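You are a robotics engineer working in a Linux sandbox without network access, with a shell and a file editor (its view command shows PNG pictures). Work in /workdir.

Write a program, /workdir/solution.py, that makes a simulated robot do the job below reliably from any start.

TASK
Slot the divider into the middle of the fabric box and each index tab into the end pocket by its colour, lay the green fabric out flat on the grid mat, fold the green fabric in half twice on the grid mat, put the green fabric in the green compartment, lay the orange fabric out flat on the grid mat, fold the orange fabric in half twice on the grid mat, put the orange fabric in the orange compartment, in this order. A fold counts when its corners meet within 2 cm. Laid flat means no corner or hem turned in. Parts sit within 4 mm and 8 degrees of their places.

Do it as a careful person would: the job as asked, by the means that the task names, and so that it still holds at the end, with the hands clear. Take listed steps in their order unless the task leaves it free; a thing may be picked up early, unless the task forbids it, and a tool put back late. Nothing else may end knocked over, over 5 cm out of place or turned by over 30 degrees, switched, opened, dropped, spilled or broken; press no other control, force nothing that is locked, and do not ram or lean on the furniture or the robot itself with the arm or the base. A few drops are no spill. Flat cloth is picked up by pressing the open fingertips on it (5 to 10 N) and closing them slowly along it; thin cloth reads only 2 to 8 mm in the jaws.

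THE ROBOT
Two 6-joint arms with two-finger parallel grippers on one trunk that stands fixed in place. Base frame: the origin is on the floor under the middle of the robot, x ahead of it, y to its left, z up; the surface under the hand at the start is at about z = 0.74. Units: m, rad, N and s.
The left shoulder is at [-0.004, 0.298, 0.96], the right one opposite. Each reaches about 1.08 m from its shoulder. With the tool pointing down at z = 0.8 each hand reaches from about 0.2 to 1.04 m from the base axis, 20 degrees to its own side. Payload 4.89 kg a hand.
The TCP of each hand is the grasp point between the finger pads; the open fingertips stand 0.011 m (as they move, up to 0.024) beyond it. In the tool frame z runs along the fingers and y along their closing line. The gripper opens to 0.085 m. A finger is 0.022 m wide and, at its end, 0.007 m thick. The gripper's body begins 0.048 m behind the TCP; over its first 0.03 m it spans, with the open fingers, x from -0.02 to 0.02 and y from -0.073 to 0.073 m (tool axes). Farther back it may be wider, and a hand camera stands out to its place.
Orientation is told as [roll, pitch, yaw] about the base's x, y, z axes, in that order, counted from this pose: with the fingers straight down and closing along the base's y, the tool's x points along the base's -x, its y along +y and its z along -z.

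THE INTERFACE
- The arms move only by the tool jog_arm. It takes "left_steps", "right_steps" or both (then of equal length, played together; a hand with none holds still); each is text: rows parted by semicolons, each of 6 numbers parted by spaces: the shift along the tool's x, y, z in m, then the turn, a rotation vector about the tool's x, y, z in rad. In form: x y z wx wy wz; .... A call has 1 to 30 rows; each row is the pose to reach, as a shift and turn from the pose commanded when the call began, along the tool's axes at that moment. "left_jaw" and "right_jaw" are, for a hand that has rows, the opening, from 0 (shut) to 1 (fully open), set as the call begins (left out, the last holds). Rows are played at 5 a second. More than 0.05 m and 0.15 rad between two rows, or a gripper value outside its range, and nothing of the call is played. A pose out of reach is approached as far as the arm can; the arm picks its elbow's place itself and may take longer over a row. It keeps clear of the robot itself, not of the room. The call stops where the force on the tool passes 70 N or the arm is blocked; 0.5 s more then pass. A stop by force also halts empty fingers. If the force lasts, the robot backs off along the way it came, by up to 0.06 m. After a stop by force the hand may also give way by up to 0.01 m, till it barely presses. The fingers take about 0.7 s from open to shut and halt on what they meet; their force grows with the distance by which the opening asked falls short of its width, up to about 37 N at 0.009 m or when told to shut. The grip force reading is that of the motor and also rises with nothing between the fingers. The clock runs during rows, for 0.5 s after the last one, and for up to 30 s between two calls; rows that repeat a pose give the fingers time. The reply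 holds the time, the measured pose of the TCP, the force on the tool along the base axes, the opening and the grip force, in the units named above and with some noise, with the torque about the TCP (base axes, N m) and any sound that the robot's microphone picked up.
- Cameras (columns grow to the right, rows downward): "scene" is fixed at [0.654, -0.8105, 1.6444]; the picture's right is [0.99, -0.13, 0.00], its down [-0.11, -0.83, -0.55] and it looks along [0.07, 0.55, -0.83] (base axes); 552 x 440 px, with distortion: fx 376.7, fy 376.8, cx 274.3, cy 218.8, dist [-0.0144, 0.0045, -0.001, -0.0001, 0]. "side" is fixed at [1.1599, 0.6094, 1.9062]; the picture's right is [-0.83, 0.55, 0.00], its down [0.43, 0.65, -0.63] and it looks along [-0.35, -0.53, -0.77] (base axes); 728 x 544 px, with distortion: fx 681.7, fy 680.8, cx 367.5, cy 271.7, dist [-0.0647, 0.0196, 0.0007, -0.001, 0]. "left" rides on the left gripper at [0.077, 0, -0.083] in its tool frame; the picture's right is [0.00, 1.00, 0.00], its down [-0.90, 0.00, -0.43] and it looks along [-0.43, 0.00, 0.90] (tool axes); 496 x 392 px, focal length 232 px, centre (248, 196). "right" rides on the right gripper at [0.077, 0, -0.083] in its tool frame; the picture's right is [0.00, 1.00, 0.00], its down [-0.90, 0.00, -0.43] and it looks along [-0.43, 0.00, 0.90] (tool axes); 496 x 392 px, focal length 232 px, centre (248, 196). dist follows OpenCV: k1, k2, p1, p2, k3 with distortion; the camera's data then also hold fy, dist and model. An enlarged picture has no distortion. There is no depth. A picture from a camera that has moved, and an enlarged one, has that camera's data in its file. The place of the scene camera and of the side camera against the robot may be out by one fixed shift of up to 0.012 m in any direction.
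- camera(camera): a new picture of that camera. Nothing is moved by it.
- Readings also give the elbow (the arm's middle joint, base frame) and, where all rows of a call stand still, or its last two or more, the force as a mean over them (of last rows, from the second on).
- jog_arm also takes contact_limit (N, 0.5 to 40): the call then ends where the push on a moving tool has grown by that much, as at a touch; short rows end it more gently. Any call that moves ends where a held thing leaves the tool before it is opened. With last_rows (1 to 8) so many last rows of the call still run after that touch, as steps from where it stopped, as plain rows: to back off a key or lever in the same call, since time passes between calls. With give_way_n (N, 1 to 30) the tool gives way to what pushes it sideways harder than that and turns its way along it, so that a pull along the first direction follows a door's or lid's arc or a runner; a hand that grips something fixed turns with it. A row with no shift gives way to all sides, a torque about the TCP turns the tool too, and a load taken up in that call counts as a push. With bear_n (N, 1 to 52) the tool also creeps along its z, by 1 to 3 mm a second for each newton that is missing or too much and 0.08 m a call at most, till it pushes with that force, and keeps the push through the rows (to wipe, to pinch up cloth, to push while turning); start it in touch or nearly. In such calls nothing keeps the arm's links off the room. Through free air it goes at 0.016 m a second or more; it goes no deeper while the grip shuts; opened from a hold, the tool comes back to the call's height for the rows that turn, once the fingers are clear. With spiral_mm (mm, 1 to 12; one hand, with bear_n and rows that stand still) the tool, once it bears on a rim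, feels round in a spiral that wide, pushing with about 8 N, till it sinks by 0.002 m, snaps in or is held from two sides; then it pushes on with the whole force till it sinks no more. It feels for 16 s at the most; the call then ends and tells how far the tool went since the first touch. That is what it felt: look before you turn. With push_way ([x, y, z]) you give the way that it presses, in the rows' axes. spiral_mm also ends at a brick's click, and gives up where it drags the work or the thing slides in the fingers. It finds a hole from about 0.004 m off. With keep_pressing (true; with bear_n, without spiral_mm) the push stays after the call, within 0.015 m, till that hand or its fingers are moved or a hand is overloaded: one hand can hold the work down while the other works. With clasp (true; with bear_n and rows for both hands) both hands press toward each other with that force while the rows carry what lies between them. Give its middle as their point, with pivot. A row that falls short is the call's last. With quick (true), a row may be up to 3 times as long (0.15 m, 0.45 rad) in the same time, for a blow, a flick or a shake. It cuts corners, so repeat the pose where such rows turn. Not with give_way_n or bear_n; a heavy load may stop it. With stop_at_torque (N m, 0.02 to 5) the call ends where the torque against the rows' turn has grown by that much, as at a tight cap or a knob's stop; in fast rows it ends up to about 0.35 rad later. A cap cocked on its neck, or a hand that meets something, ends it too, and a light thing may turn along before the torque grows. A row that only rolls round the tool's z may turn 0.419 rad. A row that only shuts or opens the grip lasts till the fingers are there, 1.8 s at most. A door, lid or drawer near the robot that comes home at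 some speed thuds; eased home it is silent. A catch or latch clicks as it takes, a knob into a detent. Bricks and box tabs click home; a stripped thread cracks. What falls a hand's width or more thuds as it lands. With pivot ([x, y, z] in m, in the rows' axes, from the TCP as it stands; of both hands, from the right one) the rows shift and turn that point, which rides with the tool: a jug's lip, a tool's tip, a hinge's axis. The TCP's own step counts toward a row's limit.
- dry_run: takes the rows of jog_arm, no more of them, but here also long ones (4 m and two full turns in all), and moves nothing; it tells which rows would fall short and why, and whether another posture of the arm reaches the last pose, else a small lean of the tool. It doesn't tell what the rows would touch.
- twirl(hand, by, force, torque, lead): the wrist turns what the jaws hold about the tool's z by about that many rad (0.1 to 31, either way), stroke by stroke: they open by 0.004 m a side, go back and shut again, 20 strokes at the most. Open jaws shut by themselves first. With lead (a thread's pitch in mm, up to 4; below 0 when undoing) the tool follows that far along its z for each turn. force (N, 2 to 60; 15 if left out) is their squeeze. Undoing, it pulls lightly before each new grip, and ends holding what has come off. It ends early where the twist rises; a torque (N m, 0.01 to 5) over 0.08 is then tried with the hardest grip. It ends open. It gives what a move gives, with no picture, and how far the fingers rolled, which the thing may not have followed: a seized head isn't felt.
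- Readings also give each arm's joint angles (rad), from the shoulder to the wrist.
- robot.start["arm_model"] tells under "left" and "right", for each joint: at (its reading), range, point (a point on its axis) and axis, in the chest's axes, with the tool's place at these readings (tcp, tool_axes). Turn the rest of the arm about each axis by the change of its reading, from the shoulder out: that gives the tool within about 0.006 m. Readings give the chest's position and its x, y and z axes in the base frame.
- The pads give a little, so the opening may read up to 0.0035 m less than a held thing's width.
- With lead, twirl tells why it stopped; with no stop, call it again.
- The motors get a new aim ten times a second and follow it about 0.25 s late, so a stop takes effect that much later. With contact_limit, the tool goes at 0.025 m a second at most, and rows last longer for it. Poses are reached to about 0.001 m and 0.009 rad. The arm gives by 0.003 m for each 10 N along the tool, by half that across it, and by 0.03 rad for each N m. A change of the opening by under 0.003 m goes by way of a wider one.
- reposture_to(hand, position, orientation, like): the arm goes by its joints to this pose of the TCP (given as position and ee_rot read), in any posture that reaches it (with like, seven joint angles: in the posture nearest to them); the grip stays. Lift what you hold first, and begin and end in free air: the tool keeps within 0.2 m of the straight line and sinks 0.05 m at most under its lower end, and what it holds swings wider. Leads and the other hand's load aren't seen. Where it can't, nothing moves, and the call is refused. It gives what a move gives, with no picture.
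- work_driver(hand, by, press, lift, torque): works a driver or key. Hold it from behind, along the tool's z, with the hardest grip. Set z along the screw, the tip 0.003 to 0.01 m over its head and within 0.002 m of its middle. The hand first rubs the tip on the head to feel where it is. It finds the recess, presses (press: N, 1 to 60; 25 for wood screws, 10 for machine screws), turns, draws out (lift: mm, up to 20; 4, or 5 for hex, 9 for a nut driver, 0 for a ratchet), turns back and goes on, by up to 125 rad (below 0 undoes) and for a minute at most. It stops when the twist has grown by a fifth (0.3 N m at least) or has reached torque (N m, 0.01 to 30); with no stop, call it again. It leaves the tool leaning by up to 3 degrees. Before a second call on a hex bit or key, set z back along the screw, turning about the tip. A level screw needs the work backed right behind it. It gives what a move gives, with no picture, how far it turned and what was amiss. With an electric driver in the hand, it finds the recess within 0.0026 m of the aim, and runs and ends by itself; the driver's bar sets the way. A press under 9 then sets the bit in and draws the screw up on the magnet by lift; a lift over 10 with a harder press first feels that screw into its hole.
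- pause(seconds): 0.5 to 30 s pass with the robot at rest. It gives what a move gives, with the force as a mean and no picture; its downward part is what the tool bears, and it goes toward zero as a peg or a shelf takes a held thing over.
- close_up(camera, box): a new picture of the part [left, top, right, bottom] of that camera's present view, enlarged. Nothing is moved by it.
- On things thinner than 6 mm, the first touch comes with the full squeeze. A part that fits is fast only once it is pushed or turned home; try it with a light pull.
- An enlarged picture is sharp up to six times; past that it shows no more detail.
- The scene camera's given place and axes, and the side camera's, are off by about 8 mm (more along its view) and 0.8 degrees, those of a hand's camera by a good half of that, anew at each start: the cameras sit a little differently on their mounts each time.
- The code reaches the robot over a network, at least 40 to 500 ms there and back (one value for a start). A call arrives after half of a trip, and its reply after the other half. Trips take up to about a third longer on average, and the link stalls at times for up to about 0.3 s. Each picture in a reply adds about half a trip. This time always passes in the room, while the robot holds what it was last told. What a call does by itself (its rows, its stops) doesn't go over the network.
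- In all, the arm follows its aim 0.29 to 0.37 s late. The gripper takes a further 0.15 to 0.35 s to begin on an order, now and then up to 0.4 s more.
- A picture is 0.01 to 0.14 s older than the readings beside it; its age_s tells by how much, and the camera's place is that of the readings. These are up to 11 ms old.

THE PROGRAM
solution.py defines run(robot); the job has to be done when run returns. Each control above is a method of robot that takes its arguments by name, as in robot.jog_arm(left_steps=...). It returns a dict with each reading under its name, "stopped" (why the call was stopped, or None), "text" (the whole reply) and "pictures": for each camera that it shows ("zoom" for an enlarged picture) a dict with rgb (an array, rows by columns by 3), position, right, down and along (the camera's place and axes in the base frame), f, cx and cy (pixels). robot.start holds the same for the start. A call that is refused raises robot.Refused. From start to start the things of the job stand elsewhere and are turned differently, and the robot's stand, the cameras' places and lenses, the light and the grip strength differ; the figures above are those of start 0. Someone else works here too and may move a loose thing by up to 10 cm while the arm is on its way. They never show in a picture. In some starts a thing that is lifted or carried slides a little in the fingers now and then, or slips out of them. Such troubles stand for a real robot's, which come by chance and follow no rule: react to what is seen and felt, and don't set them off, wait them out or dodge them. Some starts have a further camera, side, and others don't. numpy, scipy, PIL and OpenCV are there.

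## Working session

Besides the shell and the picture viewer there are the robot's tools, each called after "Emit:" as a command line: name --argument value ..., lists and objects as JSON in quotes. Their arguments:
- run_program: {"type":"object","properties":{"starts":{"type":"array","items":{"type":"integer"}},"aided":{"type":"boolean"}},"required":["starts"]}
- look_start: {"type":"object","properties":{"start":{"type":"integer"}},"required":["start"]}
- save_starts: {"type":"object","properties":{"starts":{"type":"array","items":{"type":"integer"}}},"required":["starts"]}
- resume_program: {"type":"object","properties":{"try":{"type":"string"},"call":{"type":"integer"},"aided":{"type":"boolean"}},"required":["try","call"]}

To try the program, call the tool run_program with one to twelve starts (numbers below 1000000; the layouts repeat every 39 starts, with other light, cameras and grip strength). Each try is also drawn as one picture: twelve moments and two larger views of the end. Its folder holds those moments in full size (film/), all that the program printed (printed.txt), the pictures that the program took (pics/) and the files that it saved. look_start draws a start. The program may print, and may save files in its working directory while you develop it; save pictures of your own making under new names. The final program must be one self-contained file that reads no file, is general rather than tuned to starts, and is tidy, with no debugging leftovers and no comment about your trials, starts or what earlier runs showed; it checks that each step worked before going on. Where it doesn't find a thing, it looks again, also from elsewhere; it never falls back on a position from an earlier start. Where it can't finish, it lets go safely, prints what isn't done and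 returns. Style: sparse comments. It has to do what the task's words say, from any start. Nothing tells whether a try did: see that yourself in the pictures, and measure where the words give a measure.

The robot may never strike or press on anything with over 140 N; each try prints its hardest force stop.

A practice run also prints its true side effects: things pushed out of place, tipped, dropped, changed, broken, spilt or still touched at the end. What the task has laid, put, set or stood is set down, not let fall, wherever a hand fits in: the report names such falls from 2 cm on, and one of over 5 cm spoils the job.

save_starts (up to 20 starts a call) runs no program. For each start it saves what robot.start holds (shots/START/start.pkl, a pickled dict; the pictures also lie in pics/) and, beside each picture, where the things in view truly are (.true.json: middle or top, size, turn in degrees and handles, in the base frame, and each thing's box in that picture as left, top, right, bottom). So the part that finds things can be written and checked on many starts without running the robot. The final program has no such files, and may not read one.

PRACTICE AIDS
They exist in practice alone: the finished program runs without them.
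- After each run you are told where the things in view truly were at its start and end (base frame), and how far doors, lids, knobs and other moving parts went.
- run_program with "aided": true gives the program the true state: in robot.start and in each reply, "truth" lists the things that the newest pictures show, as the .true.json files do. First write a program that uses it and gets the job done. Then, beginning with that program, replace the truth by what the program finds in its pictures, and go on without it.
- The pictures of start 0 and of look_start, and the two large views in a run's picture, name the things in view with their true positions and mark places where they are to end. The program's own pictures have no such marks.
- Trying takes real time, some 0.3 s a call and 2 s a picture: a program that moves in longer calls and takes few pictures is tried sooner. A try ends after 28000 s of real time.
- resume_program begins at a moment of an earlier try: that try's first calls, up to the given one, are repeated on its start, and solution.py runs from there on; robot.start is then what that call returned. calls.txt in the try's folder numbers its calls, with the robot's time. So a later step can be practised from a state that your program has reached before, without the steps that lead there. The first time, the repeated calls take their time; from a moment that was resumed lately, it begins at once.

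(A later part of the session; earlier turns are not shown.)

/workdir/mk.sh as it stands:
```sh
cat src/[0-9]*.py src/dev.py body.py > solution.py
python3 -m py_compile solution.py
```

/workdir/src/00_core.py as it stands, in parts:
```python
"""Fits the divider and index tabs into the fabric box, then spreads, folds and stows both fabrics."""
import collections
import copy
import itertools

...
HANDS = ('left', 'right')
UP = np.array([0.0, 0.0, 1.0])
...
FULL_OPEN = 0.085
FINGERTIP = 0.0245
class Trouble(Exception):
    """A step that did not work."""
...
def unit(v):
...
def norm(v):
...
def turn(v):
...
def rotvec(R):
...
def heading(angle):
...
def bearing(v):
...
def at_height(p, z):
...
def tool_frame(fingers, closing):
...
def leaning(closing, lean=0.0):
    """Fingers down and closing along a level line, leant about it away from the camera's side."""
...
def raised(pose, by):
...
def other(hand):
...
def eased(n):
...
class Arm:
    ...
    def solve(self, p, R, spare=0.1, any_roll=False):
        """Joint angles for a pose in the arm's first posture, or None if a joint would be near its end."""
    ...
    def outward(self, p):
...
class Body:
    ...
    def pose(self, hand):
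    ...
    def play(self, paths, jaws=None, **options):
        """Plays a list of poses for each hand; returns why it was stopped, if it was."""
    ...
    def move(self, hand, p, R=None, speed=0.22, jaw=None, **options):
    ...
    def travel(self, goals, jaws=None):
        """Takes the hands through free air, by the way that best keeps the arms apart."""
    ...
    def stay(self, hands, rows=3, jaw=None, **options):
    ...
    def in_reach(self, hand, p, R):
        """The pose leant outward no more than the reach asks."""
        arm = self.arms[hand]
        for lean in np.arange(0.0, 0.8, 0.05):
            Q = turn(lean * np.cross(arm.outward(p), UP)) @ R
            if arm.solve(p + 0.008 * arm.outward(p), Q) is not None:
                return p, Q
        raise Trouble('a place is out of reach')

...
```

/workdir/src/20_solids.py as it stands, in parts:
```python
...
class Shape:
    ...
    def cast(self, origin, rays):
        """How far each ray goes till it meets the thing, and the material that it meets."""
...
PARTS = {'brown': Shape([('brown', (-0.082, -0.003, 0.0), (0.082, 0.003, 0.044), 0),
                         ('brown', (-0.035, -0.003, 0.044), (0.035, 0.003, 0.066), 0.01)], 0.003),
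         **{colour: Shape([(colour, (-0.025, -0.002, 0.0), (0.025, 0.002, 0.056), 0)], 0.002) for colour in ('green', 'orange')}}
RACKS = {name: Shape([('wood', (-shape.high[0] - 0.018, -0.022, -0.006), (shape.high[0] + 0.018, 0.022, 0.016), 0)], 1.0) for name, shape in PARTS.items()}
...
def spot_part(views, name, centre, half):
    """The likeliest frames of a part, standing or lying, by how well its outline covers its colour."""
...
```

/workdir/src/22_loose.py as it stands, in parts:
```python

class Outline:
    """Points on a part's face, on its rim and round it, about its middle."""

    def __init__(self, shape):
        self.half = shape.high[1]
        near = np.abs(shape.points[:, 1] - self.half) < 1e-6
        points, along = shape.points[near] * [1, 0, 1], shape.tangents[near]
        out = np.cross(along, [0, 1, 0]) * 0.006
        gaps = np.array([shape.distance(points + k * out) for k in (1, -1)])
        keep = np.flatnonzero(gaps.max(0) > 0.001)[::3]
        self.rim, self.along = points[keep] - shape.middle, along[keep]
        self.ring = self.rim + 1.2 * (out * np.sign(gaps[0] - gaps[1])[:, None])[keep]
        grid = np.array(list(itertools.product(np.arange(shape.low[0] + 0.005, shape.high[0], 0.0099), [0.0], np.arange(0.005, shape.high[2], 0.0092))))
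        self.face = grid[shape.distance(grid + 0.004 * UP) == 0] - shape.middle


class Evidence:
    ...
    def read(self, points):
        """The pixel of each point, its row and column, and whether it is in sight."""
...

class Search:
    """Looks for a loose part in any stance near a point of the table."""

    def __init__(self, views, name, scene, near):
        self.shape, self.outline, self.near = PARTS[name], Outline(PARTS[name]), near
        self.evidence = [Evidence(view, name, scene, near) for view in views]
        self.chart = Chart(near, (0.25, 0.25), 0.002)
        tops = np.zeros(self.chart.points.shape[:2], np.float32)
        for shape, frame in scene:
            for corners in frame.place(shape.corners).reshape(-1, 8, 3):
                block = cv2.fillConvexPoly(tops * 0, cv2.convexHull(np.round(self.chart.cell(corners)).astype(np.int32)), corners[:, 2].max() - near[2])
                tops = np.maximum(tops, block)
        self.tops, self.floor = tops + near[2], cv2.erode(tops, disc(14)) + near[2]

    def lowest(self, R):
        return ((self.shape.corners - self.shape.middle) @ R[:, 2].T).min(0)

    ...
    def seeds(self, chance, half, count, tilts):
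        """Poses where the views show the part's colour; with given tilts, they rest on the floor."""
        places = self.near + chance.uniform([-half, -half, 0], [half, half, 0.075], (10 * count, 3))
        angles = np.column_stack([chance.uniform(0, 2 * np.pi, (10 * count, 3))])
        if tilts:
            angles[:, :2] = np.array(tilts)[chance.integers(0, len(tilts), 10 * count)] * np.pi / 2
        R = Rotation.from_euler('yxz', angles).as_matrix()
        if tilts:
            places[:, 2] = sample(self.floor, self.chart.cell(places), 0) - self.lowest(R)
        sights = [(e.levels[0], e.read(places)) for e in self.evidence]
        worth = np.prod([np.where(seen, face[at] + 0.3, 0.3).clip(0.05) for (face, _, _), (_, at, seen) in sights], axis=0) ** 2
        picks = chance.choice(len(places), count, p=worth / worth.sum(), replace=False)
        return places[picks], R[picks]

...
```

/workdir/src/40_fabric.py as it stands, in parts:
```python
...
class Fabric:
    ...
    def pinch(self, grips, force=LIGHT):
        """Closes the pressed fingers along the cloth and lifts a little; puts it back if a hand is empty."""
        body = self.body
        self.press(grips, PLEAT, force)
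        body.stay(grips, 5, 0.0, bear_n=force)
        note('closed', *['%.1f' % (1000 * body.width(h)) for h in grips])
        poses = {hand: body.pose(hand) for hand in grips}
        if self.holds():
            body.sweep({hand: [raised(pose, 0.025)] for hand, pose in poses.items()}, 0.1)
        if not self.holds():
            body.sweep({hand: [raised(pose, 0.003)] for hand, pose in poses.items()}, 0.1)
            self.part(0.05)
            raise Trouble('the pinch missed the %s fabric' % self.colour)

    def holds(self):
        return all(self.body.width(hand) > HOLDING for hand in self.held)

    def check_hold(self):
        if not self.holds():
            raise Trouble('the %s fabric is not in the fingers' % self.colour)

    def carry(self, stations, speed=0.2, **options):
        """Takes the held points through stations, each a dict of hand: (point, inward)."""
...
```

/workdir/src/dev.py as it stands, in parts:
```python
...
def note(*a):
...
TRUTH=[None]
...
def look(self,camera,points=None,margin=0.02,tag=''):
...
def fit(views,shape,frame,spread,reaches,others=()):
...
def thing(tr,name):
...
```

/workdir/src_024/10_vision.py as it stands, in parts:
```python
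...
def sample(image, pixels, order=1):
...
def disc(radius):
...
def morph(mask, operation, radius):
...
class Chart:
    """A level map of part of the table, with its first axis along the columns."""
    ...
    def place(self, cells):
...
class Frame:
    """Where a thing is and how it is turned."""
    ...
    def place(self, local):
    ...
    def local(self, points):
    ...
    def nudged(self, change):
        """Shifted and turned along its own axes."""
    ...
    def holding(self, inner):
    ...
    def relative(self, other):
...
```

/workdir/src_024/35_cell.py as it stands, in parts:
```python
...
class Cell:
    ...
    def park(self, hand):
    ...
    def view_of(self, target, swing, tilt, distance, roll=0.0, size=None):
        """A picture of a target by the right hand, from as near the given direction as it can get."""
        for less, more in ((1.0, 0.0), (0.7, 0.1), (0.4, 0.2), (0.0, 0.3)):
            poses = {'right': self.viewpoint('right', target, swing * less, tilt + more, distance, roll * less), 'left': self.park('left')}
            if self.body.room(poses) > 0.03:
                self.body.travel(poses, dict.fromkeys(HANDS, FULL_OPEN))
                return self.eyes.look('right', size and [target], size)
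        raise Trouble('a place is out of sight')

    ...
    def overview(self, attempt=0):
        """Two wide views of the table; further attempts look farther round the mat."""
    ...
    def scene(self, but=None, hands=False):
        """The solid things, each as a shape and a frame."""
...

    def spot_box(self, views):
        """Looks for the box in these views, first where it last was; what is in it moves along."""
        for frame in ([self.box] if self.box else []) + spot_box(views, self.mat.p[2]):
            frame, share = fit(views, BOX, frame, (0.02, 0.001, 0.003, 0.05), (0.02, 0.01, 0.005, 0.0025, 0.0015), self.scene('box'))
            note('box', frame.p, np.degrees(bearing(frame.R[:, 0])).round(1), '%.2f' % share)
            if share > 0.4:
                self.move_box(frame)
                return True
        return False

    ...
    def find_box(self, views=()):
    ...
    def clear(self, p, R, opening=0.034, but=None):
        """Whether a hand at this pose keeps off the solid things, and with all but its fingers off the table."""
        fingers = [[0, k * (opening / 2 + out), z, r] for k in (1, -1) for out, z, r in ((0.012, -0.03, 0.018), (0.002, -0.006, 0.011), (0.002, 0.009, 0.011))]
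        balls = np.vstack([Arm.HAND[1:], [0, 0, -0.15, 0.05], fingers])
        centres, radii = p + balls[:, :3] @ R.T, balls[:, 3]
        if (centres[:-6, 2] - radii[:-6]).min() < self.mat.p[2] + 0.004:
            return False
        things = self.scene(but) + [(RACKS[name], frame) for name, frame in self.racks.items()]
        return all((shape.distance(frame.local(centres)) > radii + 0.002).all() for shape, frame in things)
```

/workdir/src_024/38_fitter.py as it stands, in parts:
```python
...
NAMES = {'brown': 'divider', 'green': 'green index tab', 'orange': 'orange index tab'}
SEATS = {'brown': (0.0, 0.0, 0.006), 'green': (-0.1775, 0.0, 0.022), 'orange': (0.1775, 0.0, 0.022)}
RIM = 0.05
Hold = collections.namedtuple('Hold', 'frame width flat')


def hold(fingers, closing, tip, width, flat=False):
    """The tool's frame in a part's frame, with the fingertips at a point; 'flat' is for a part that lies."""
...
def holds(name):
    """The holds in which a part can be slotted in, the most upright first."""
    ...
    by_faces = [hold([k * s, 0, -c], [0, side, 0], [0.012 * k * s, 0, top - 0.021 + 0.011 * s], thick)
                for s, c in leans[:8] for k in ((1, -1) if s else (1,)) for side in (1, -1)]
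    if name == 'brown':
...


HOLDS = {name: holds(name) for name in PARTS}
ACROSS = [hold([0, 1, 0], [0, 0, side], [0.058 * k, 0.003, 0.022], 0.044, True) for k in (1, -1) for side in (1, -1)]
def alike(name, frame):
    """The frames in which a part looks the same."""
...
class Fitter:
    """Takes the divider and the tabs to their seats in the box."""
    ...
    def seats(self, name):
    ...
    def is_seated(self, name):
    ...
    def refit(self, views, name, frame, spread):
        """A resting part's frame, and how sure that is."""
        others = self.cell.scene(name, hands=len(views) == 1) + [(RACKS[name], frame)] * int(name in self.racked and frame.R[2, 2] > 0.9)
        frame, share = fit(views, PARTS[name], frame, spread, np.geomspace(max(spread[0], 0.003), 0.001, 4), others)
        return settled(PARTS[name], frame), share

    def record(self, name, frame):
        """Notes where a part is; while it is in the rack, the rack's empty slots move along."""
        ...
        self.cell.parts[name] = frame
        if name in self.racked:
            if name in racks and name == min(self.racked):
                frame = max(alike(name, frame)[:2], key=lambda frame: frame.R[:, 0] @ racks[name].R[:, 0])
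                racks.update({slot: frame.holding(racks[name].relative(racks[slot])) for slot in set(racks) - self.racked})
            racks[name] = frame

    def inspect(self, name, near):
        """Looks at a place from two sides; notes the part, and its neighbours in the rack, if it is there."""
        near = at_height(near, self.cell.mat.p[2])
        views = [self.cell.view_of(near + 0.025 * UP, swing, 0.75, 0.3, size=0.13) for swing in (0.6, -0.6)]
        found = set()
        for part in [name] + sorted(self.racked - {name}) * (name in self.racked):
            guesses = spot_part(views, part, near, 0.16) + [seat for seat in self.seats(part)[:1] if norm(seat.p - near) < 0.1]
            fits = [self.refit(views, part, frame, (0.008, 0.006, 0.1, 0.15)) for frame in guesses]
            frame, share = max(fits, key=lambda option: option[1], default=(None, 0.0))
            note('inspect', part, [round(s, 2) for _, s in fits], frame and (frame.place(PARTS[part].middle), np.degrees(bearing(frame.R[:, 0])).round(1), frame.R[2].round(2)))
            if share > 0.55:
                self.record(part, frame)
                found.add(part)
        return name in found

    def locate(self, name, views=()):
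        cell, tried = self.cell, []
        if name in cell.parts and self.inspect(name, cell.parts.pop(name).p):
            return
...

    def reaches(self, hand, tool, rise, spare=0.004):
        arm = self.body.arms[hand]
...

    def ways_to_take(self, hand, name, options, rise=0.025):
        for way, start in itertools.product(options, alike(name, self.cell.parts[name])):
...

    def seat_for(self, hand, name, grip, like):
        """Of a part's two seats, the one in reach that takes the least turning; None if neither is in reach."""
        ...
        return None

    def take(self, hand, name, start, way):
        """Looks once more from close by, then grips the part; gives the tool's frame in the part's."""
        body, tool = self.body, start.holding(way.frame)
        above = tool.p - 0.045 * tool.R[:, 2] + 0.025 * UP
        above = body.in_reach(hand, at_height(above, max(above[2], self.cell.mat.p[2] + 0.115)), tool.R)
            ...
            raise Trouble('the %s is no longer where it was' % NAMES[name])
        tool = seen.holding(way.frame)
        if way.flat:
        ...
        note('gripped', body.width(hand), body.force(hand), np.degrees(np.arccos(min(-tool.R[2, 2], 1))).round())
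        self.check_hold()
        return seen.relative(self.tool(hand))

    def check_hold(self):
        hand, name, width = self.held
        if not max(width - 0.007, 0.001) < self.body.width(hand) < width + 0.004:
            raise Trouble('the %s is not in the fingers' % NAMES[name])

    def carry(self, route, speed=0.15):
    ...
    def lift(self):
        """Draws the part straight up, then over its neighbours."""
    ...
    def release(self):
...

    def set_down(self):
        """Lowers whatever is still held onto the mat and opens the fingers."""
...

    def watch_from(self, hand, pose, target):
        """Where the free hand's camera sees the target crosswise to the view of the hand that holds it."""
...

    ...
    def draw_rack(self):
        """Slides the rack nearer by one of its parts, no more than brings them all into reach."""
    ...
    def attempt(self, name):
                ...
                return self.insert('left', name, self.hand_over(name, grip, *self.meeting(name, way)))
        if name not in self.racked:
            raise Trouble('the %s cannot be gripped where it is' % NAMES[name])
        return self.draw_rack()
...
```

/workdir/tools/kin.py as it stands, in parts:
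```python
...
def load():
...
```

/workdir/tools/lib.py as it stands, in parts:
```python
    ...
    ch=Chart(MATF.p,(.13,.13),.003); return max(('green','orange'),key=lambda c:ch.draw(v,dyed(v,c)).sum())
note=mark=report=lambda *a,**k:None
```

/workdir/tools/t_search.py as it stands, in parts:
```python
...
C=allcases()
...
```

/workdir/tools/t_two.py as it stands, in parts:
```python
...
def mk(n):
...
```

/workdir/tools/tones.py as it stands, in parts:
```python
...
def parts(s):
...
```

```bash
cd /workdir; cp -r src /tmp/src_0730; python3 - <<'E'
import re
def sub(p,old,new,n=1):
    s=open(p).read(); assert s.count(old)>=1,(p,old); open(p,'w').write(s.replace(old,new) if n==0 else s.replace(old,new,n))
def between(p,a,b,new):
    s=open(p).read(); i=s.index(a); j=s.index(b,i) if b else len(s); open(p,'w').write(s[:i]+new+s[j:])
L='src/22_loose.py'; F='src/38_fitter.py'; C='src/35_cell.py'; K='src/00_core.py'
between(L,"        self.chart = Chart(near, (0.25","    def lowest",'''        self.chart, self.tops = skyline(scene, near)
        self.floor = cv2.erode(self.tops, disc(14))

''')
sub(L,"class Search:",'''def skyline(scene, near):
    """A chart round a point of the table, and the height of the solid things on it."""
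    chart = Chart(near, (0.25, 0.25), 0.002)
    tops = np.full(chart.points.shape[:2], near[2], np.float32)
    for shape, frame in scene:
        for corners in frame.place(shape.corners).reshape(-1, 8, 3):
            hull = cv2.convexHull(np.round(chart.cell(corners)).astype(np.int32))
            tops = np.maximum(tops, cv2.fillConvexPoly(np.zeros_like(tops), hull, corners[:, 2].max()))
    return chart, tops


class Search:''')
sub(L,"angles = np.column_stack([chance.uniform(0, 2 * np.pi, (10 * count, 3))])","angles = chance.uniform(0, 2 * np.pi, (10 * count, 3))")
sub(L,"\n\nclass Outline:","\n\n# ---------------------------------------------------------------- finding a part that has fallen\n\nclass Outline:")
sub(K,'''                return p, Q
        raise Trouble('a place is out of reach')''','''                return p, Q
        return p, R''')
sub(C,"(0.4, 0.2), (0.0, 0.3)):","(0.4, 0.2), (0.0, 0.3), (0.0, 0.6)):")
sub(C,"tilt + more, distance,","min(tilt + more, 1.1), distance,")
sub(C,'''    def spot_box(self, views):''','''    def obstacles(self, but=None):
        return self.scene(but) + [(RACKS[name], frame) for name, frame in self.racks.items()]

    def spot_box(self, views):''')
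sub(C,'''        things = self.scene(but) + [(RACKS[name], frame) for name, frame in self.racks.items()]
''','')
sub(C,"for shape, frame in things)","for shape, frame in self.obstacles(but))")

sub(F,"for s, c in leans[:8] for k","for s, c in leans for k")
sub(F,'''HOLDS = {name''','''def lifts(name):
    """Holds from all sides, which only serve to lift a part out of an awkward place."""
    shape, (across, normal, _), found = PARTS[name], np.eye(3), []
    if name == 'brown':
        bars = [(np.array([x, 0, height / 2]), UP, height) for x, height in ((0.058, 0.044), (-0.058, 0.044), (0.0, 0.066))]
    else:
        bars = [(shape.middle + s * np.cross(normal, axis), axis, (shape.high - shape.low) @ axis) for s in (0.0, 0.013, -0.013) for axis in (across, UP)]
    for (middle, axis, width), angle, side in itertools.product(bars, np.radians(np.arange(0, 360, 15)), (1, -1)):
        fingers = turn(angle * normal) @ UP
        entry = shape.cast(middle - 0.2 * fingers, fingers[None])[0][0] - 0.2
        found.append(hold(fingers, side * normal, middle + (entry + 0.019) * fingers, 2 * shape.high[1]))
        fingers = turn(angle * axis) @ normal
        if abs(fingers[1]) > 0.7:
            found.append(hold(fingers, side * axis, middle + np.sign(fingers[1]) * (shape.high[1] - 0.011 * abs(np.sin(angle))) * normal, width, True))
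        elif name != 'brown':
            found += [hold(fingers, side * axis, middle + 0.003 * fingers + s * normal, width) for s in (0.0, 0.007, -0.007)]
    return found


HOLDS = {name''')
between(F,"        others = self.cell.scene(name, hands=len(views) == 1)","        frame, share = fit(views, PARTS",'''        racks = {name: frame} if name in self.racked and frame.R[2, 2] > 0.9 else self.cell.racks
        others = self.cell.scene(name, hands=len(views) == 1) + [(RACKS[slot], place) for slot, place in racks.items()]
''')
between(F,"    def inspect(self","    def reaches(",'''    def look_round(self, near, ways):
        """Close views of a place from those of the given sides that the hand can get to."""
        views = []
        for swing, tilt in ways:
            with contextlib.suppress(Trouble):
                views.append(self.cell.view_of(near + 0.025 * UP, swing, tilt, 0.3, size=0.13))
        return views

    def inspect(self, name, near):
        """Looks for the rack at a place; notes the parts in it and tells whether the named one is among them."""
        views, found = self.look_round(near, ((0.6, 0.75), (-0.6, 0.75))), set()
        for part in sorted(self.racked) if views else ():
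            fits = [self.refit(views, part, frame, (0.008, 0.006, 0.1, 0.15)) for frame in spot_part(views, part, near, 0.16)]
            frame, share = max(fits, key=lambda option: option[1], default=(None, 0.0))
            note('inspect', part, np.round([s for _, s in fits], 2), frame and (frame.place(PARTS[part].middle), round(np.degrees(bearing(frame.R[:, 0]))), frame.R[2].round(2)))
            if share > 0.55:
                self.record(part, frame)
                found.add(part)
        return name in found

    def search(self, name, near):
        """A fallen part's likeliest frame at a place, and how sure that is."""
        cell = self.cell
        views = self.look_round(near, np.array([(0.6, 0.65), (0.0, 0.15), (-0.6, 0.65)]) + cell.chance.uniform(-0.1, 0.1, (3, 2)) * [2, 1])
        if len(views) < 2:
            return None, 0.0
        search = Search(views, name, cell.obstacles(name), near)
        frames = search.best(cell.chance, 0.13)
        best = max(frames, key=search.score)
        known = [frame for frame in (self.seats(name)[0], cell.racks.get(name)) if frame and norm(frame.p - near) < 0.13]
        fits = [self.refit(views, name, frame, (0.006, 0.005, 0.1, 0.1)) for frame in frames + known]
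        note('search', name, near[:2], np.round([search.score(f) for f in frames], 2), [(round(float(s), 2), round(float(search.score(f)), 2)) for f, s in fits])
        frame, share = max((option for option in fits if search.score(option[0]) > search.score(best) - 0.3), key=lambda option: option[1], default=(None, 0.0))
        return (frame, search.score(best) + 0.3) if share > 0.6 else (best, search.score(best))

    def places(self, name, views):
        """Where to look for a part: where it last was, then wherever its colour shows, and in the box."""
        cell, tried = self.cell, []
        for attempt in range(-1, 4):
            if attempt < 0:
                frames = [cell.parts.pop(name)] if name in cell.parts else []
            else:
                frames = spot_part(views if views and not attempt else cell.overview(attempt), name, cell.mat.p, 0.5)[:3]
                frames[1:1] = [cell.box.nudged([0.6 * SEATS[name][0], 0, 0, 0, 0, 0])] * (name not in self.racked)
            for near in (at_height(frame.place(PARTS[name].middle), cell.mat.p[2]) for frame in frames):
                if all(norm(near - place) > 0.07 for place in tried):
                    tried.append(near)
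                    yield near

    def locate(self, name, views=()):
        if name in self.racked and any(self.inspect(name, near) for near in self.places(name, views)):
            return
        self.racked.discard(name)
        frame, sure = None, 0.55
        for near in itertools.islice(self.places(name, views), 8):
            found, score = self.search(name, near)
            middle = found and at_height(found.place(PARTS[name].middle), near[2])
            if score > 0.55 and (score < 0.85 or norm(middle - near) > 0.08):
                found, score = max((found, score), self.search(name, middle), key=lambda option: option[1])
            if score > sure:
                frame, sure = found, score
            if sure > 0.85:
                break
        if frame is None:
            raise Trouble('the %s was not found' % NAMES[name])
        note('located', name, (1000 * self.cell.box.local(frame.place(PARTS[name].middle))).round(), frame.R[2].round(2), '%.2f' % sure, truly(self, name, frame))
        self.cell.parts[name] = frame

''')
between(F,"    def ways_to_take(","    def seat_for(",'''    def above(self, hand, tool):
        """Where the hand waits, and looks, before it grips."""
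        p = tool.p - 0.045 * tool.R[:, 2] + 0.025 * UP
        return self.body.in_reach(hand, at_height(p, max(p[2], self.cell.mat.p[2] + 0.115)), tool.R)

    def can_take(self, hand, name, start, way, rise=0.025):
        tool, opening = start.holding(way.frame), way.width + 0.022
        return (way.flat == (abs(start.R[2, 1]) > 0.7) and tool.R[2, 2] < -0.5 and self.reaches(hand, tool, rise)
                and all(self.cell.clear(tool.p - s * tool.R[:, 2], tool.R, opening, name) for s in (0.0, 0.02))
                and self.body.arms[hand].solve(*self.above(hand, tool)) is not None)

    def ways_to_take(self, hand, name, options, rise=0.025):
        for way, start in itertools.product(options, alike(name, self.cell.parts[name])):
            if self.can_take(hand, name, start, way, rise):
                yield start, way

''')
between(F,"        body, tool = self.body, start.holding(way.frame)\n        above","        tool = seen.holding(way.frame)",'''        body, above = self.body, self.above(hand, start.holding(way.frame))
        body.travel({hand: above, other(hand): self.cell.park(other(hand))}, {hand: min(way.width + 0.022, FULL_OPEN)})
        seen = self.last_look(name, start) if hand == 'right' else start
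''')
sub(F,'''    def take(self, hand''','''    def last_look(self, name, frame):
        """A part's frame as the waiting hand sees it; one in the rack has to show clearly."""
        view = self.eyes.look('right', frame.place(PARTS[name].corners), 0.03)
        for spread in ((0.0015, 0.0005, 0.005, 0.02), (0.006, 0.0005, 0.01, 0.06)):
            seen, share = self.refit([view], name, frame, spread)
            note('last look', name, (1000 * frame.local(seen.p)).round(1), '%.2f' % share)
            if share > 0.4:
                return seen
        if name in self.racked:
            raise Trouble('the %s is no longer where it was' % NAMES[name])
        return frame

    def take(self, hand''')
between(F,"    def set_down(self):","    def watch_from(",'''    def set_down(self, R=None):
        """Lowers whatever is still held onto the mat and opens the fingers."""
        if self.held:
            body, (hand, name, _) = self.body, self.held
            p, Q = body.pose(hand)
            if name not in self.racked and body.width(hand) > 0.001:
                over = body.in_reach(hand, self.cell.mat.place(LANDING), Q if R is None else R)
                with contextlib.suppress(Trouble):
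                    self.carry([body.in_reach(hand, at_height(p, max(p[2], over[0][2] + 0.04)), Q)])
                    body.travel({other(hand): self.cell.park(other(hand))})
                    self.carry([raised(over, 0.04), over])
                    body.move(hand, *raised(over, -0.1), 0.025, contact_limit=4)
            self.release()

    def laying(self, hand, grip):
        """How to turn the hand so that the part comes to lie flat on the mat; None if it cannot."""
        over, options = self.cell.mat.place(LANDING), []
        for yaw, side in itertools.product(np.arange(8) * np.pi / 4, (1, -1)):
            R = turn(yaw * UP) @ tool_frame(self.body.arms['right'].outward(over), side * UP) @ grip.R
            R = turn(unit(np.cross(UP, R[:, 2])) * max(np.arccos(np.clip(-R[2, 2], -1, 1)) - 0.7, 0)) @ R
            if self.reaches(hand, Frame(over - 0.09 * UP, R), 0.13):
                options.append((abs(np.sin(yaw)) + 0.1 * norm(rotvec(self.tool(hand).R.T @ R)), R))
        return min(options, key=lambda option: option[0], default=(0, None))[1]

    def fetch(self, name):
        """Lays a fallen part on the mat by any hold that is to be had; tells whether there is one."""
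        start, middle = self.cell.parts[name], PARTS[name].middle
        tip = lambda way: way.frame.place([0, 0, FINGERTIP])
        awkward = lambda way: start.holding(way.frame).R[2, 2] + 3 * norm(tip(way) - middle) + 20 * abs(tip(way)[1]) * (not way.flat)
        for way, hand in itertools.product(sorted(lifts(name), key=awkward), HANDS[::-1]):
            if (way.flat or start.place(tip(way))[2] > self.cell.mat.p[2] + 0.012) and self.can_take(hand, name, start, way):
                note('fetch', hand, way.width, way.flat, (1000 * (tip(way) - middle)).round())
                grip = self.take(hand, name, start, way)
                self.lift()
                self.set_down(self.laying(hand, grip))
                return True
        return False

    def drag(self, name):
        """Presses the shut fingertips on a fallen part and slides it out into the open."""
        body, cell, shape, frame = self.body, self.cell, PARTS[name], self.cell.parts[name]
        middle, outline = frame.place(shape.middle), Outline(shape)
        chart, tops = skyline(cell.obstacles(name), at_height(middle, cell.mat.p[2]))
        gaps = ndimage.distance_transform_edt(tops < cell.mat.p[2] + 0.012) * chart.step
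        rim, moves = frame.place(shape.middle + outline.rim), []
        sunk = lambda shift: np.maximum(sample(tops, chart.cell(rim + shift), 0) - rim[:, 2] - 0.004, 0).sum()
        for angle, length in itertools.product(np.arange(24) * np.pi / 12, np.arange(0.02, 0.11, 0.01)):
            shift = length * heading(angle)
            if max(sunk(s * shift) for s in np.linspace(0.2, 1, 9)) <= sunk(0.0):
                room = np.minimum(sample(gaps, chart.cell(rim + shift), 0), 0.06)
                moves.append((room.min() + room.mean() - 0.1 * length - 0.15 * norm(middle + shift - cell.mat.p), shift))
        lies = abs(frame.R[2, 1]) > 0.7
        points = sorted(frame.place(shape.middle + (outline.face if lies else outline.rim)), key=lambda p: norm(p - middle) - 3 * p[2] * (not lies))
        for _, shift in sorted(moves, key=lambda move: -move[0])[:40:4]:
            for point, hand, yaw in itertools.product(points[:20], HANDS[::-1], (0.0, 0.8, -0.8, 1.6, -1.6)):
                R = body.in_reach(hand, point + 0.03 * UP, leaning(turn(yaw * UP) @ cell.mat.R[:, 1]))[1]
                p = point + 0.003 * UP - FINGERTIP * R[:, 2]
                if all(self.reaches(hand, Frame(p + s * shift, R), 0.02) and cell.clear(p + s * shift, R, 0.0, name) for s in (0.0, 0.5, 1.0)):
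                    note('drag', hand, (1000 * cell.box.local(point)).round(), (1000 * shift @ cell.box.R).round(), yaw)
                    body.travel({hand: self.above(hand, Frame(p, R)), other(hand): cell.park(other(hand))}, {hand: 0.0})
                    body.move(hand, p + 0.012 * UP, R, 0.08)
                    body.stay([hand], 8, bear_n=4)
                    p = body.pose(hand)[0]
                    body.play({hand: [(p + s * shift, R) for s in eased(5 + int(norm(shift) / 0.006))]}, bear_n=4)
                    body.move(hand, *self.above(hand, self.tool(hand)), 0.1)
                    cell.parts[name] = Frame(frame.p + shift, frame.R)
                    return True
        return False

''')
between(F,"        if name not in self.racked:\n            raise Trouble('the %s cannot be gripped",None,'''        if name in self.racked:
            self.draw_rack()
        elif not self.fetch(name) and not self.drag(name):
            raise Trouble('the %s cannot be gripped where it is' % NAMES[name])

    def slot(self, name):
        cell, trouble = self.cell, None
        for attempt in range(12):
            if cell.box is None or trouble:
                views = cell.overview()
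                cell.find_box(views)
                self.locate(name, views)
            elif attempt or name not in cell.parts:
                self.locate(name)
            try:
                trouble = None if self.is_seated(name) else self.attempt(name)
            except Trouble as failure:
                note('TROUBLE', failure)
                trouble = failure
                self.set_down()
            if not trouble and self.is_seated(name):
                return
        raise trouble or Trouble('the %s does not sit in its seat' % NAMES[name])
''')
sub(F,"RIM = 0.05\n","RIM = 0.05\nLANDING = (0.0, 0.03, 0.11)\n")
sub(K,"import collections\n","import collections\nimport contextlib\n")
open('src/dev.py','a').write('''def truly(f,name,frame):
    t=thing(TRUTH[0],NAMES[name])
    return t and ('err',(1000*(frame.place(PARTS[name].middle)-t['centre'])).round(),t['tilt'])
''')
E
grep -n "note=" tools/lib.py; sed -i 's/^note=mark=report=/note=mark=report=truly=/' tools/lib.py; sed -n '/def attempt/,$p' src/38_fitter.py
```

```text
38:note=mark=report=lambda *a,**k:None
    def attempt(self, name):
        for start, way in self.ways_to_take('right', name, HOLDS[name]):
            if self.seat_for('right', name, way.frame, start):
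                grip = self.take('right', name, start, way)
                self.lift()
                return self.insert('right', name, grip)
        for start, way in self.ways_to_take('right', name, ACROSS if name == 'brown' else ()):
            if self.meeting(name, way):
                grip = self.take('right', name, start, way)
                self.lift()
                return self.insert('left', name, self.hand_over(name, grip, *self.meeting(name, way)))
        if name in self.racked:
            self.draw_rack()
        elif not self.fetch(name) and not self.drag(name):
            raise Trouble('the %s cannot be gripped where it is' % NAMES[name])

    def slot(self, name):
        cell, trouble = self.cell, None
        for attempt in range(12):
            if cell.box is None or trouble:
                views = cell.overview()
                cell.find_box(views)
                self.locate(name, views)
            elif attempt or name not in cell.parts:
                self.locate(name)
            try:
                trouble = None if self.is_seated(name) else self.attempt(name)
            except Trouble as failure:
                note('TROUBLE', failure)
                trouble = failure
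                self.set_down()
            if not trouble and self.is_seated(name):
                return
        raise trouble or Trouble('the %s does not sit in its seat' % NAMES[name])
```

```bash
cd /workdir; python3 - <<'E'
def sub(p,old,new,n=1):
    s=open(p).read(); assert s.count(old)>=1,(p,old); open(p,'w').write(s.replace(old,new,n))
F='src/38_fitter.py'
sub(F,"for s, c in leans for k in","for s, c in leans[:8 if name == 'brown' else None] for k in")
sub(F,'''        self.check_hold()
        return seen.relative(self.tool(hand))

    def check_hold(self):
        hand, name, width = self.held
        if not max(width - 0.007, 0.001) < self.body.width(hand) < width + 0.004:
            raise Trouble('the %s is not in the fingers' % NAMES[name])
''','''        if not self.holds():
            self.release()
            raise Trouble('the fingers missed the %s' % NAMES[name])
        return seen.relative(self.tool(hand))

    def holds(self):
        hand, _, width = self.held
        return max(width - 0.007, 0.001) < self.body.width(hand) < width + 0.004

    def check_hold(self):
        if not self.holds():
            raise Trouble('the %s is not in the fingers' % NAMES[self.held[1]])
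''')
E
ls shots | head -50 | tr '\n' ' '; cd tools; cat > t_plan.py <<'E'
from t_search import *
import t_two, lib
class Done(Exception): pass
def one(i):
    s,name,views,scene,near,t=C[i]; t0=time.process_time()
    cell=t_two.mk(int(s)); cell.box=scene[0][1]; cell.parts={k:f for sh,f in scene for k in PARTS if PARTS[k] is sh}; cell.racks={k:f for sh,f in scene for k in RACKS if RACKS[k] is sh}
    f=Fitter(cell); f.racked=set(); out=[]
    G=Fitter.search.__globals__; G['note']=lambda *a:out.append(' '.join(map(str,a)))
    f.look_round=lambda *a:views
    fn='/tmp/plan%d.pkl'%i
    if os.path.exists(fn): po,sc,o=pickle.load(open(fn,'rb')); F=Frame(*po)
    else: F,sc=f.search(name,near+[.01,-.02,0]); pickle.dump((F.pose,sc,out),open(fn,'wb'))
    cell.parts[name]=F; t1=time.process_time()
    e=1000*(F.place(PARTS[name].middle)-t['centre']) if t else np.zeros(3)
    def take(hand,name,start,way):
        tool=start.holding(way.frame); out.append('take w%.3f lean %.0f'%(way.width,np.degrees(np.arccos(min(-tool.R[2,2],1)))))
        if out[-2:][0].startswith('fetch'): out.append('lay %s'%(f.laying(hand,way.frame) is not None))
        raise Done()
    def travel(*a): raise Done()
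    f.take=take; cell.body.travel=travel
    try:
        if f.is_seated(name): out.append('seated')
        else: f.attempt(name)
    except Done: pass
    except Trouble as x: out.append(str(x))
    return '%d %s err %s %s %.2f %.0fs+%.0fs | %s'%(i,name,e.round(),F.R[2].round(2),sc,t1-t0,time.process_time()-t1,' | '.join(o.split(']',1)[1] if o.startswith('search') else o for o in out))
if __name__=='__main__':
    cv2.setNumThreads(1)
    for r in Pool(2).imap(one,[int(a) for a in sys.argv[1:]] or range(len(C))): print(r)
E
rm -f /tmp/plan*.pkl; time OMP_NUM_THREADS=1 python3 t_plan.py
```

```text
0 1 10 1039 11 12 13 14 15 16 17 18 19 2 20 21 22 23 24 25 26 27 28 29 3 30 31 32 33 34 35 36 37 38 4 5 6 7 8 9 0 green err [ 2. -1.  1.] [-0.03  0.05  1.  ] 1.05 11s+0s |  [0.59 1.05 0.88] [(0.0, 0.59), (0.0, 0.93), (0.0, 0.88), (0.0, -0.26)] | take w0.004 lean 3
1 orange err [ 1.  0. -2.] [-0.84 -0.   -0.54] 1.78 11s+1s |  [0.65 0.55 1.48] [(0.0, 0.64), (0.19, 0.44), (0.95, 1.42), (0.14, 0.69)] | drag right [177.   6.  88.] [ 63. -78.  -0.] 0.0
2 brown err [-1.  0. -1.] [ 0.29 -0.01  0.96] 1.13 15s+0s |  [0.29 0.83 0.62] [(0.42, -0.01), (0.75, 0.73), (0.28, 0.52), (0.44, 0.02)] | take w0.006 lean 17
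3 green err [-2.  0. -1.] [-0.01  1.    0.  ] 1.14 10s+0s |  [1.14 0.8  1.13] [(0.0, 1.14), (0.0, 0.74), (0.0, 1.13), (0.0, -0.22)] | fetch right 0.05 True [ 0. -2. -1.] | take w0.050 lean 15 | lay True
4 orange err [-2. -0. -1.] [-0.02 -1.    0.01] 1.04 11s+0s |  [1.04 0.66 1.04] [(0.24, 1.0), (0.12, 0.61), (0.24, 0.99), (0.0, -0.32)] | drag right [116.  55.   9.] [-62. -50.  -0.] 0.0
5 brown err [-1. -1. -2.] [-0.03 -0.96 -0.27] 1.55 16s+0s |  [1.53 1.   1.55] [(0.38, 1.44), (0.26, 0.64), (0.44, 1.37), (0.36, 0.21)] | fetch right 0.066 True [-2. -2.  0.] | take w0.066 lean 48 | lay True
6 green err [ 1. -2. -1.] [-0. -1. -0.] 1.17 11s+0s |  [1.17 0.64 1.16] [(0.0, 1.17), (0.0, 0.61), (0.0, 1.15), (0.0, -0.24)] | fetch left 0.056 True [-11.  -0.   0.] | take w0.056 lean 30 | lay True
7 orange err [ 0. -2. -2.] [-0. -0.  1.] 1.48 12s+11s |  [0.55 1.18 1.01] [(0.51, 0.39), (0.87, 1.04), (0.29, 0.51), (0.05, -0.33), (0.0, -0.37)] | drag right [186. -40.  55.] [ 41. -29.  -0.] 0.0
8 green err [ 2.  0. -1.] [-0. -1.  0.] 2.11 12s+0s |  [1.81 1.15 1.8 ] [(0.92, 1.78), (0.27, 0.91), (0.92, 1.78), (0.0, -0.38)] | take w0.050 lean 45
9 orange err [ 2.  2. -1.] [-0. -0.  1.] 2.20 8s+0s |  [0.91 1.9  1.88] [(0.32, 0.83), (0.97, 1.66), (0.97, 1.68)] | fetch left 0.05 False [ 0. -3. -5.] | take w0.050 lean 30 | lay True
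10 brown err [ 1. -1. -1.] [ 0.28 -0.96 -0.02] 1.74 17s+0s |  [1.44 0.92 1.41] [(0.92, 1.35), (0.19, 0.53), (0.92, 1.3), (0.23, -0.26)] | fetch left 0.066 True [-1.  4.  0.] | take w0.066 lean 2 | lay True
11 green err [152. -73. 804.] [ 0.11  0.62 -0.78] 0.45 9s+0s |  [0.   0.   0.45] [(0.0, 0.0), (0.0, 0.0), (0.0, 0.45)] | take w0.050 lean 39
12 orange err [ 3.  0. -1.] [ 0.75 -0.05  0.67] 1.56 12s+9s |  [0.58 0.56 1.56] [(0.0, 0.58), (0.14, 0.48), (0.92, 1.17), (0.16, 0.47)] | drag right [180.  -0.  89.] [-89. -14.   0.] 0.0
13 brown err [-1.  1. -1.] [-0.  0.  1.] 0.91 16s+0s |  [0.3  0.61 0.41] [(0.41, 0.01), (0.91, 0.36), (0.47, 0.27), (0.64, -0.05)] | seated
14 green err [-1.  1. -1.] [-1.   -0.01 -0.03] 0.87 7s+0s |  [0.64 0.87 0.66] [(0.0, 0.62), (0.0, 0.87), (0.0, 0.66), (0.0, -0.23)] | fetch right 0.056 False [ 6. -0.  0.] | take w0.056 lean 2 | lay True
15 orange err [ 3.  1. -2.] [-1.    0.03  0.02] 1.45 11s+0s |  [0.48 1.45 0.48] [(0.0, 0.48), (0.89, 1.14), (0.0, 0.48), (0.0, -0.32)] | fetch right 0.004 False [ -9.   0. -12.] | take w0.004 lean 31 | lay True
16 green err [-3. -1.  1.] [ 0.01 -1.    0.01] 1.00 9s+0s |  [1.   0.65 1.  ] [(0.0, 1.0), (0.0, 0.58), (0.0, 0.99), (0.0, -0.18)] | drag right [-140.  -20.   11.] [55. 24. -0.] 0.0
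17 orange err [-1.  1. -2.] [-0.07 -0.91  0.4 ] 2.19 9s+0s |  [1.89 1.09 1.89] [(0.9, 1.82), (0.33, 0.79), (0.9, 1.82), (0.0, -0.38)] | fetch right 0.05 True [  0.  -4. -15.] | take w0.050 lean 22 | lay True
18 brown err [-1. -1. -1.] [-0.28  0.02  0.96] 1.07 14s+0s |  [0.31 0.77 0.7 ] [(0.23, 0.11), (0.82, 0.66), (0.32, 0.43), (0.48, 0.15)] | take w0.006 lean 16
19 green err [-0. -1. -2.] [ 0. -1. -0.] 2.08 10s+0s |  [1.77 1.09 1.78] [(0.8, 1.76), (0.33, 0.85), (0.73, 1.77)] | take w0.050 lean 45
20 orange err [-0. -0. -1.] [-0.  1.  0.] 2.23 9s+0s |  [1.93 1.01 1.92] [(0.74, 1.83), (0.42, 0.91), (0.74, 1.82), (0.08, -0.28)] | fetch right 0.056 True [-0. -5.  0.] | take w0.056 lean 0 | lay True
21 green err [ 2. -1. -2.] [-0. -0.  1.] 0.98 8s+0s |  [0.61 0.98 0.75] [(0.0, 0.61), (0.0, 0.97), (0.0, 0.75), (0.0, -0.15)] | take w0.004 lean 0
22 orange err [ 1. -0. -1.] [-0. -1. -0.] 1.18 10s+0s |  [1.18 0.69 1.18] [(0.0, 1.18), (0.0, 0.69), (0.0, 1.18), (0.0, -0.32)] | fetch left 0.05 True [0. 2. 1.] | take w0.050 lean 15 | lay True
23 brown err [ 1.  1. -1.] [0.32 0.01 0.95] 1.49 15s+0s |  [0.49 1.19 1.13] [(0.26, -0.01), (0.94, 1.22), (0.94, 1.22), (0.14, -0.37)] | take w0.006 lean 6
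24 green err [ 2.  1. -2.] [ 0. -0.  1.] 1.95 11s+0s |  [0.65 1.65 1.64] [(0.27, 0.36), (0.93, 1.52), (0.92, 1.6), (0.92, 1.57)] | take w0.050 lean 0
25 orange err [ 2.  1. -2.] [0. 1. 0.] 2.25 8s+11s |  [1.95 1.15 1.94] [(0.98, 1.94), (0.35, 0.75), (0.98, 1.93), (0.08, -0.28)] | the orange index tab cannot be gripped where it is
26 brown err [ 4. -6. -3.] [-0.03 -0.02  1.  ] 1.09 16s+0s |  [0.29 1.09 0.9 ] [(0.18, 0.26), (0.85, 0.62), (0.44, 0.58), (0.84, 0.62)] | take w0.006 lean 14
27 green err [-1. -2. -2.] [-1.    0.02 -0.  ] 1.09 11s+0s |  [0.59 1.09 1.01] [(0.0, 0.59), (0.0, 1.09), (0.0, 1.01), (0.0, -0.27)] | fetch right 0.004 False [-6.  0.  0.] | take w0.004 lean 1 | lay True
28 orange err [-1. -1. -3.] [-0. -1. -0.] 2.20 12s+12s |  [1.9  1.01 1.89] [(0.94, 1.86), (0.37, 0.75), (0.94, 1.86), (0.11, -0.32), (0.14, -0.35)] | the orange index tab cannot be gripped where it is
29 brown err [-1.  1. -2.] [0.29 0.03 0.96] 1.36 17s+0s |  [0.49 1.03 1.06] [(0.43, 0.3), (0.92, 1.06), (0.92, 1.06), (0.28, -0.25)] | take w0.006 lean 3
30 green err [-0.  0. -3.] [-0.  1.  0.] 1.07 8s+1s |  [1.07 0.72 0.97] [(0.0, 1.07), (0.0, 0.48), (0.0, 0.97), (0.0, -0.27)] | drag right [-138.   26.    7.] [ 84. -32.  -0.] 0.0
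31 orange err [-0.  0. -2.] [ 0. -1. -0.] 2.08 12s+0s |  [1.77 1.14 1.78] [(0.92, 1.74), (0.35, 1.08), (0.92, 1.75), (0.0, -0.38)] | take w0.050 lean 45
real	3m38.621s
user	6m54.576s
sys	0m4.877s
```

```bash
cd /workdir; python3 - <<'E'
def between(p,a,b,new):
    s=open(p).read(); i=s.index(a); j=s.index(b,i) if b else len(s); open(p,'w').write(s[:i]+new+s[j:])
F='src/38_fitter.py'
between(F,"    def drag(self, name):","    def watch_from(",'''    def ways_out(self, name):
        """Level shifts that nothing blocks, by how well they bring a fallen part into the open and toward the mat."""
        cell, shape, frame = self.cell, PARTS[name], self.cell.parts[name]
        middle, rim, moves = frame.place(shape.middle), frame.place(shape.middle + Outline(shape).rim), []
        chart, tops = skyline(cell.obstacles(name), at_height(middle, cell.mat.p[2]))
        gaps = ndimage.distance_transform_edt(tops < cell.mat.p[2] + 0.012) * chart.step
        sunk = lambda shift: np.maximum(sample(tops, chart.cell(rim + shift), 0) - rim[:, 2] - 0.004, 0).sum()
        for angle, length in itertools.product(np.arange(24) * np.pi / 12, np.arange(0.02, 0.16, 0.01)):
            shift = length * heading(angle)
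            if max(sunk(s * shift) for s in np.linspace(0.1, 1, 19)) <= sunk(0.0):
                room = np.minimum(sample(gaps, chart.cell(rim + shift), 0), 0.05)
                moves.append((room.min() + room.mean() - 0.05 * length - 0.3 * norm(middle + shift - cell.mat.p) * (sample(tops, chart.cell(middle[None]))[0] < cell.mat.p[2] + 0.003), shift))
        return [shift for _, shift in sorted(moves, key=lambda move: -move[0])]

    def drag(self, name):
        """Presses the shut fingertips on a fallen part and slides it; tells whether there is a way to."""
        body, cell, shape, frame = self.body, self.cell, PARTS[name], self.cell.parts[name]
        middle, outline, lies = frame.place(shape.middle), Outline(shape), abs(frame.R[2, 1]) > 0.7
        points = sorted(frame.place(shape.middle + (outline.face if lies else outline.rim)), key=lambda p: norm(p - middle) - 3 * p[2] * (not lies))
        for shift, point, hand in itertools.product(self.ways_out(name)[:60:6], points[:20], HANDS[::-1]):
            out = body.arms[hand].outward(point)
            for lean, yaw in itertools.product((0.0, 0.25, 0.5, 0.75), (0.0, 1.6, -1.6, 3.0)):
                R = turn(lean * np.cross(out, UP)) @ leaning(turn(yaw * UP) @ np.cross(UP, out))
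                p = point + (0.003 + 0.011 * abs(R[2, 0])) * UP - FINGERTIP * R[:, 2]
                if all(self.reaches(hand, Frame(p + s * shift, R), 0.02) and cell.clear(p + s * shift, R, 0.0, name) for s in (0.0, 1.0, 0.5)):
                    note('drag', hand, (1000 * cell.box.local(point)).round(), (1000 * shift @ cell.box.R).round(), lean, yaw)
                    pressing = {'bear_n': 4, 'push_way': (-UP @ R).round(3).tolist()}
                    body.travel({hand: self.above(hand, Frame(p, R)), other(hand): cell.park(other(hand))}, {hand: 0.0})
                    body.move(hand, p + 0.01 * UP, R, 0.08)
                    body.stay([hand], 8, **pressing)
                    p = body.pose(hand)[0]
                    body.play({hand: [(p + s * shift, R) for s in eased(5 + int(norm(shift) / 0.007))]}, **pressing)
                    body.move(hand, *self.above(hand, self.tool(hand)), 0.1)
                    cell.parts[name] = Frame(frame.p + shift, frame.R)
                    return True
        return False

''')
E
cd tools; OMP_NUM_THREADS=1 python3 t_plan.py 1 4 7 12 16 25 28 30; cat > t_why.py <<'E'
from t_plan import *
import collections
for i in map(int,sys.argv[1:]):
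    s,name,views,scene,near,t=C[i]
    cell=t_two.mk(int(s)); cell.box=scene[0][1]; cell.parts={k:f for sh,f in scene for k in PARTS if PARTS[k] is sh}
    f=Fitter(cell); F=Frame(*pickle.load(open('/tmp/plan%d.pkl'%i,'rb'))[0]); c=collections.Counter()
    for w in lifts(name):
        for h in HANDS:
            tool=F.holding(w.frame)
            if w.flat or tool.R[2,2]>-.5: continue
            c[h,round(w.width,3),'reach',f.reaches(h,tool,.025),'clear',bool(cell.clear(*tool.pose,w.width+.022,name))]+=1
    print(i); [print('  ',k,v) for k,v in sorted(c.items())]
E
python3 t_why.py 1 12 7
```

```text
1 orange err [ 1.  0. -2.] [-0.84 -0.   -0.54] 1.78 0s+1s | drag left [177.   6.  88.] [59.  9. -0.] 0.75 0.0
4 orange err [-2. -0. -1.] [-0.02 -1.    0.01] 1.04 0s+1s | drag right [116.  55.   9.] [-35. -48.  -0.] 0.5 0.0
7 orange err [ 0. -2. -2.] [-0. -0.  1.] 1.48 0s+1s | drag right [185. -46.  55.] [ 47. -18.  -0.] 0.75 0.0
12 orange err [ 3.  0. -1.] [ 0.75 -0.05  0.67] 1.56 0s+1s | drag left [180.  -0.  89.] [59.  9. -0.] 0.75 0.0
16 green err [-3. -1.  1.] [ 0.01 -1.    0.01] 1.00 0s+1s | drag left [-140.  -20.   11.] [55. 24. -0.] 0.0 0.0
25 orange err [ 2.  1. -2.] [0. 1. 0.] 2.25 0s+5s | the orange index tab cannot be gripped where it is
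28 orange err [-1. -1. -3.] [-0. -1. -0.] 2.20 0s+1s | drag right [208. -93.   1.] [27. 12.  0.] 0.5 1.6
30 green err [-0.  0. -3.] [-0.  1.  0.] 1.07 0s+1s | drag left [-138.   26.    7.] [ 49. -35.  -0.] 0.0 0.0
1
   ('left', np.float64(0.004), 'reach', False, 'clear', False) 2
   ('left', np.float64(0.004), 'reach', False, 'clear', True) 94
   ('left', np.float64(0.05), 'reach', False, 'clear', False) 44
   ('left', np.float64(0.05), 'reach', True, 'clear', False) 10
   ('left', np.float64(0.056), 'reach', False, 'clear', False) 88
   ('left', np.float64(0.056), 'reach', False, 'clear', True) 2
   ('right', np.float64(0.004), 'reach', False, 'clear', False) 2
   ('right', np.float64(0.004), 'reach', False, 'clear', True) 94
   ('right', np.float64(0.05), 'reach', False, 'clear', False) 54
   ('right', np.float64(0.056), 'reach', False, 'clear', False) 52
   ('right', np.float64(0.056), 'reach', False, 'clear', True) 2
   ('right', np.float64(0.056), 'reach', True, 'clear', False) 36
12
   ('left', np.float64(0.004), 'reach', False, 'clear', False) 2
   ('left', np.float64(0.004), 'reach', False, 'clear', True) 94
   ('left', np.float64(0.05), 'reach', False, 'clear', False) 60
   ('left', np.float64(0.05), 'reach', False, 'clear', True) 2
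   ('left', np.float64(0.05), 'reach', True, 'clear', False) 28
   ('left', np.float64(0.056), 'reach', False, 'clear', False) 86
   ('left', np.float64(0.056), 'reach', False, 'clear', True) 4
   ('right', np.float64(0.004), 'reach', False, 'clear', False) 2
   ('right', np.float64(0.004), 'reach', False, 'clear', True) 94
   ('right', np.float64(0.05), 'reach', False, 'clear', False) 88
   ('right', np.float64(0.05), 'reach', False, 'clear', True) 2
   ('right', np.float64(0.056), 'reach', False, 'clear', False) 50
   ('right', np.float64(0.056), 'reach', False, 'clear', True) 4
   ('right', np.float64(0.056), 'reach', True, 'clear', False) 36
7
   ('left', np.float64(0.004), 'reach', False, 'clear', False) 96
   ('left', np.float64(0.05), 'reach', False, 'clear', False) 65
   ('left', np.float64(0.05), 'reach', False, 'clear', True) 16
   ('left', np.float64(0.05), 'reach', True, 'clear', False) 9
   ('right', np.float64(0.004), 'reach', False, 'clear', False) 72
   ('right', np.float64(0.004), 'reach', True, 'clear', False) 24
   ('right', np.float64(0.05), 'reach', False, 'clear', False) 68
   ('right', np.float64(0.05), 'reach', False, 'clear', True) 16
   ('right', np.float64(0.05), 'reach', True, 'clear', False) 6
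```

```bash
cd /workdir; python3 - <<'E'
def sub(p,old,new,n=1):
    s=open(p).read(); assert s.count(old)>=1,(p,old); open(p,'w').write(s.replace(old,new,n))
F='src/38_fitter.py'
sub(F,'''        sunk = lambda shift''','''        far = np.linalg.norm(chart.points - cell.mat.p, axis=2)
        wave, nearness = far < far.min() + 0.02, np.zeros(far.shape)
        for _ in range(130):
            wave = morph(wave, cv2.MORPH_DILATE, 2) & (gaps > 0.024)
            nearness += 2 * chart.step * wave
        sunk = lambda shift''')
sub(F,"- 0.05 * length - 0.3 * norm(middle + shift - cell.mat.p) * (sample(tops, chart.cell(middle[None]))[0] < cell.mat.p[2] + 0.003), shift))",
"- 0.05 * length + 0.6 * sample(nearness, chart.cell(middle + shift[None]), 0)[0], shift))")
sub(F,"itertools.product((0.0, 0.25, 0.5, 0.75), (0.0, 1.6, -1.6, 3.0))","itertools.product(np.arange(0.0, 0.8, 0.12), (0.0, 1.6, -1.6, 3.0))")
sub(F,"self.ways_out(name)[:60:6], points[:20]","self.ways_out(name)[:60:5], points[:20:2]")
E
cd tools; OMP_NUM_THREADS=1 python3 t_plan.py 1 4 7 12 16 25 28 30
```

```text
1 orange err [ 1.  0. -2.] [-0.84 -0.   -0.54] 1.78 0s+1s | drag right [177.   6.  88.] [  25. -158.   -1.] 0.6 0.0
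4 orange err [-2. -0. -1.] [-0.02 -1.    0.01] 1.04 0s+1s | drag right [116.  55.   9.] [-35. -48.  -0.] 0.48 0.0
7 orange err [ 0. -2. -2.] [-0. -0.  1.] 1.48 0s+1s | drag right [185. -46.  55.] [ -11. -109.   -0.] 0.48 0.0
12 orange err [ 3.  0. -1.] [ 0.75 -0.05  0.67] 1.56 0s+1s | drag right [180.  -0.  89.] [  24. -158.   -1.] 0.6 0.0
16 green err [-3. -1.  1.] [ 0.01 -1.    0.01] 1.00 0s+1s | drag left [-140.  -20.   11.] [55. 24. -0.] 0.0 0.0
25 orange err [ 2.  1. -2.] [0. 1. 0.] 2.25 0s+5s | the orange index tab cannot be gripped where it is
28 orange err [-1. -1. -3.] [-0. -1. -0.] 2.20 0s+1s | drag right [237. -90.   1.] [27. 12.  0.] 0.72 1.6
30 green err [-0.  0. -3.] [-0.  1.  0.] 1.07 0s+1s | drag left [-138.   26.    7.] [ 49. -35.  -0.] 0.0 0.0
```

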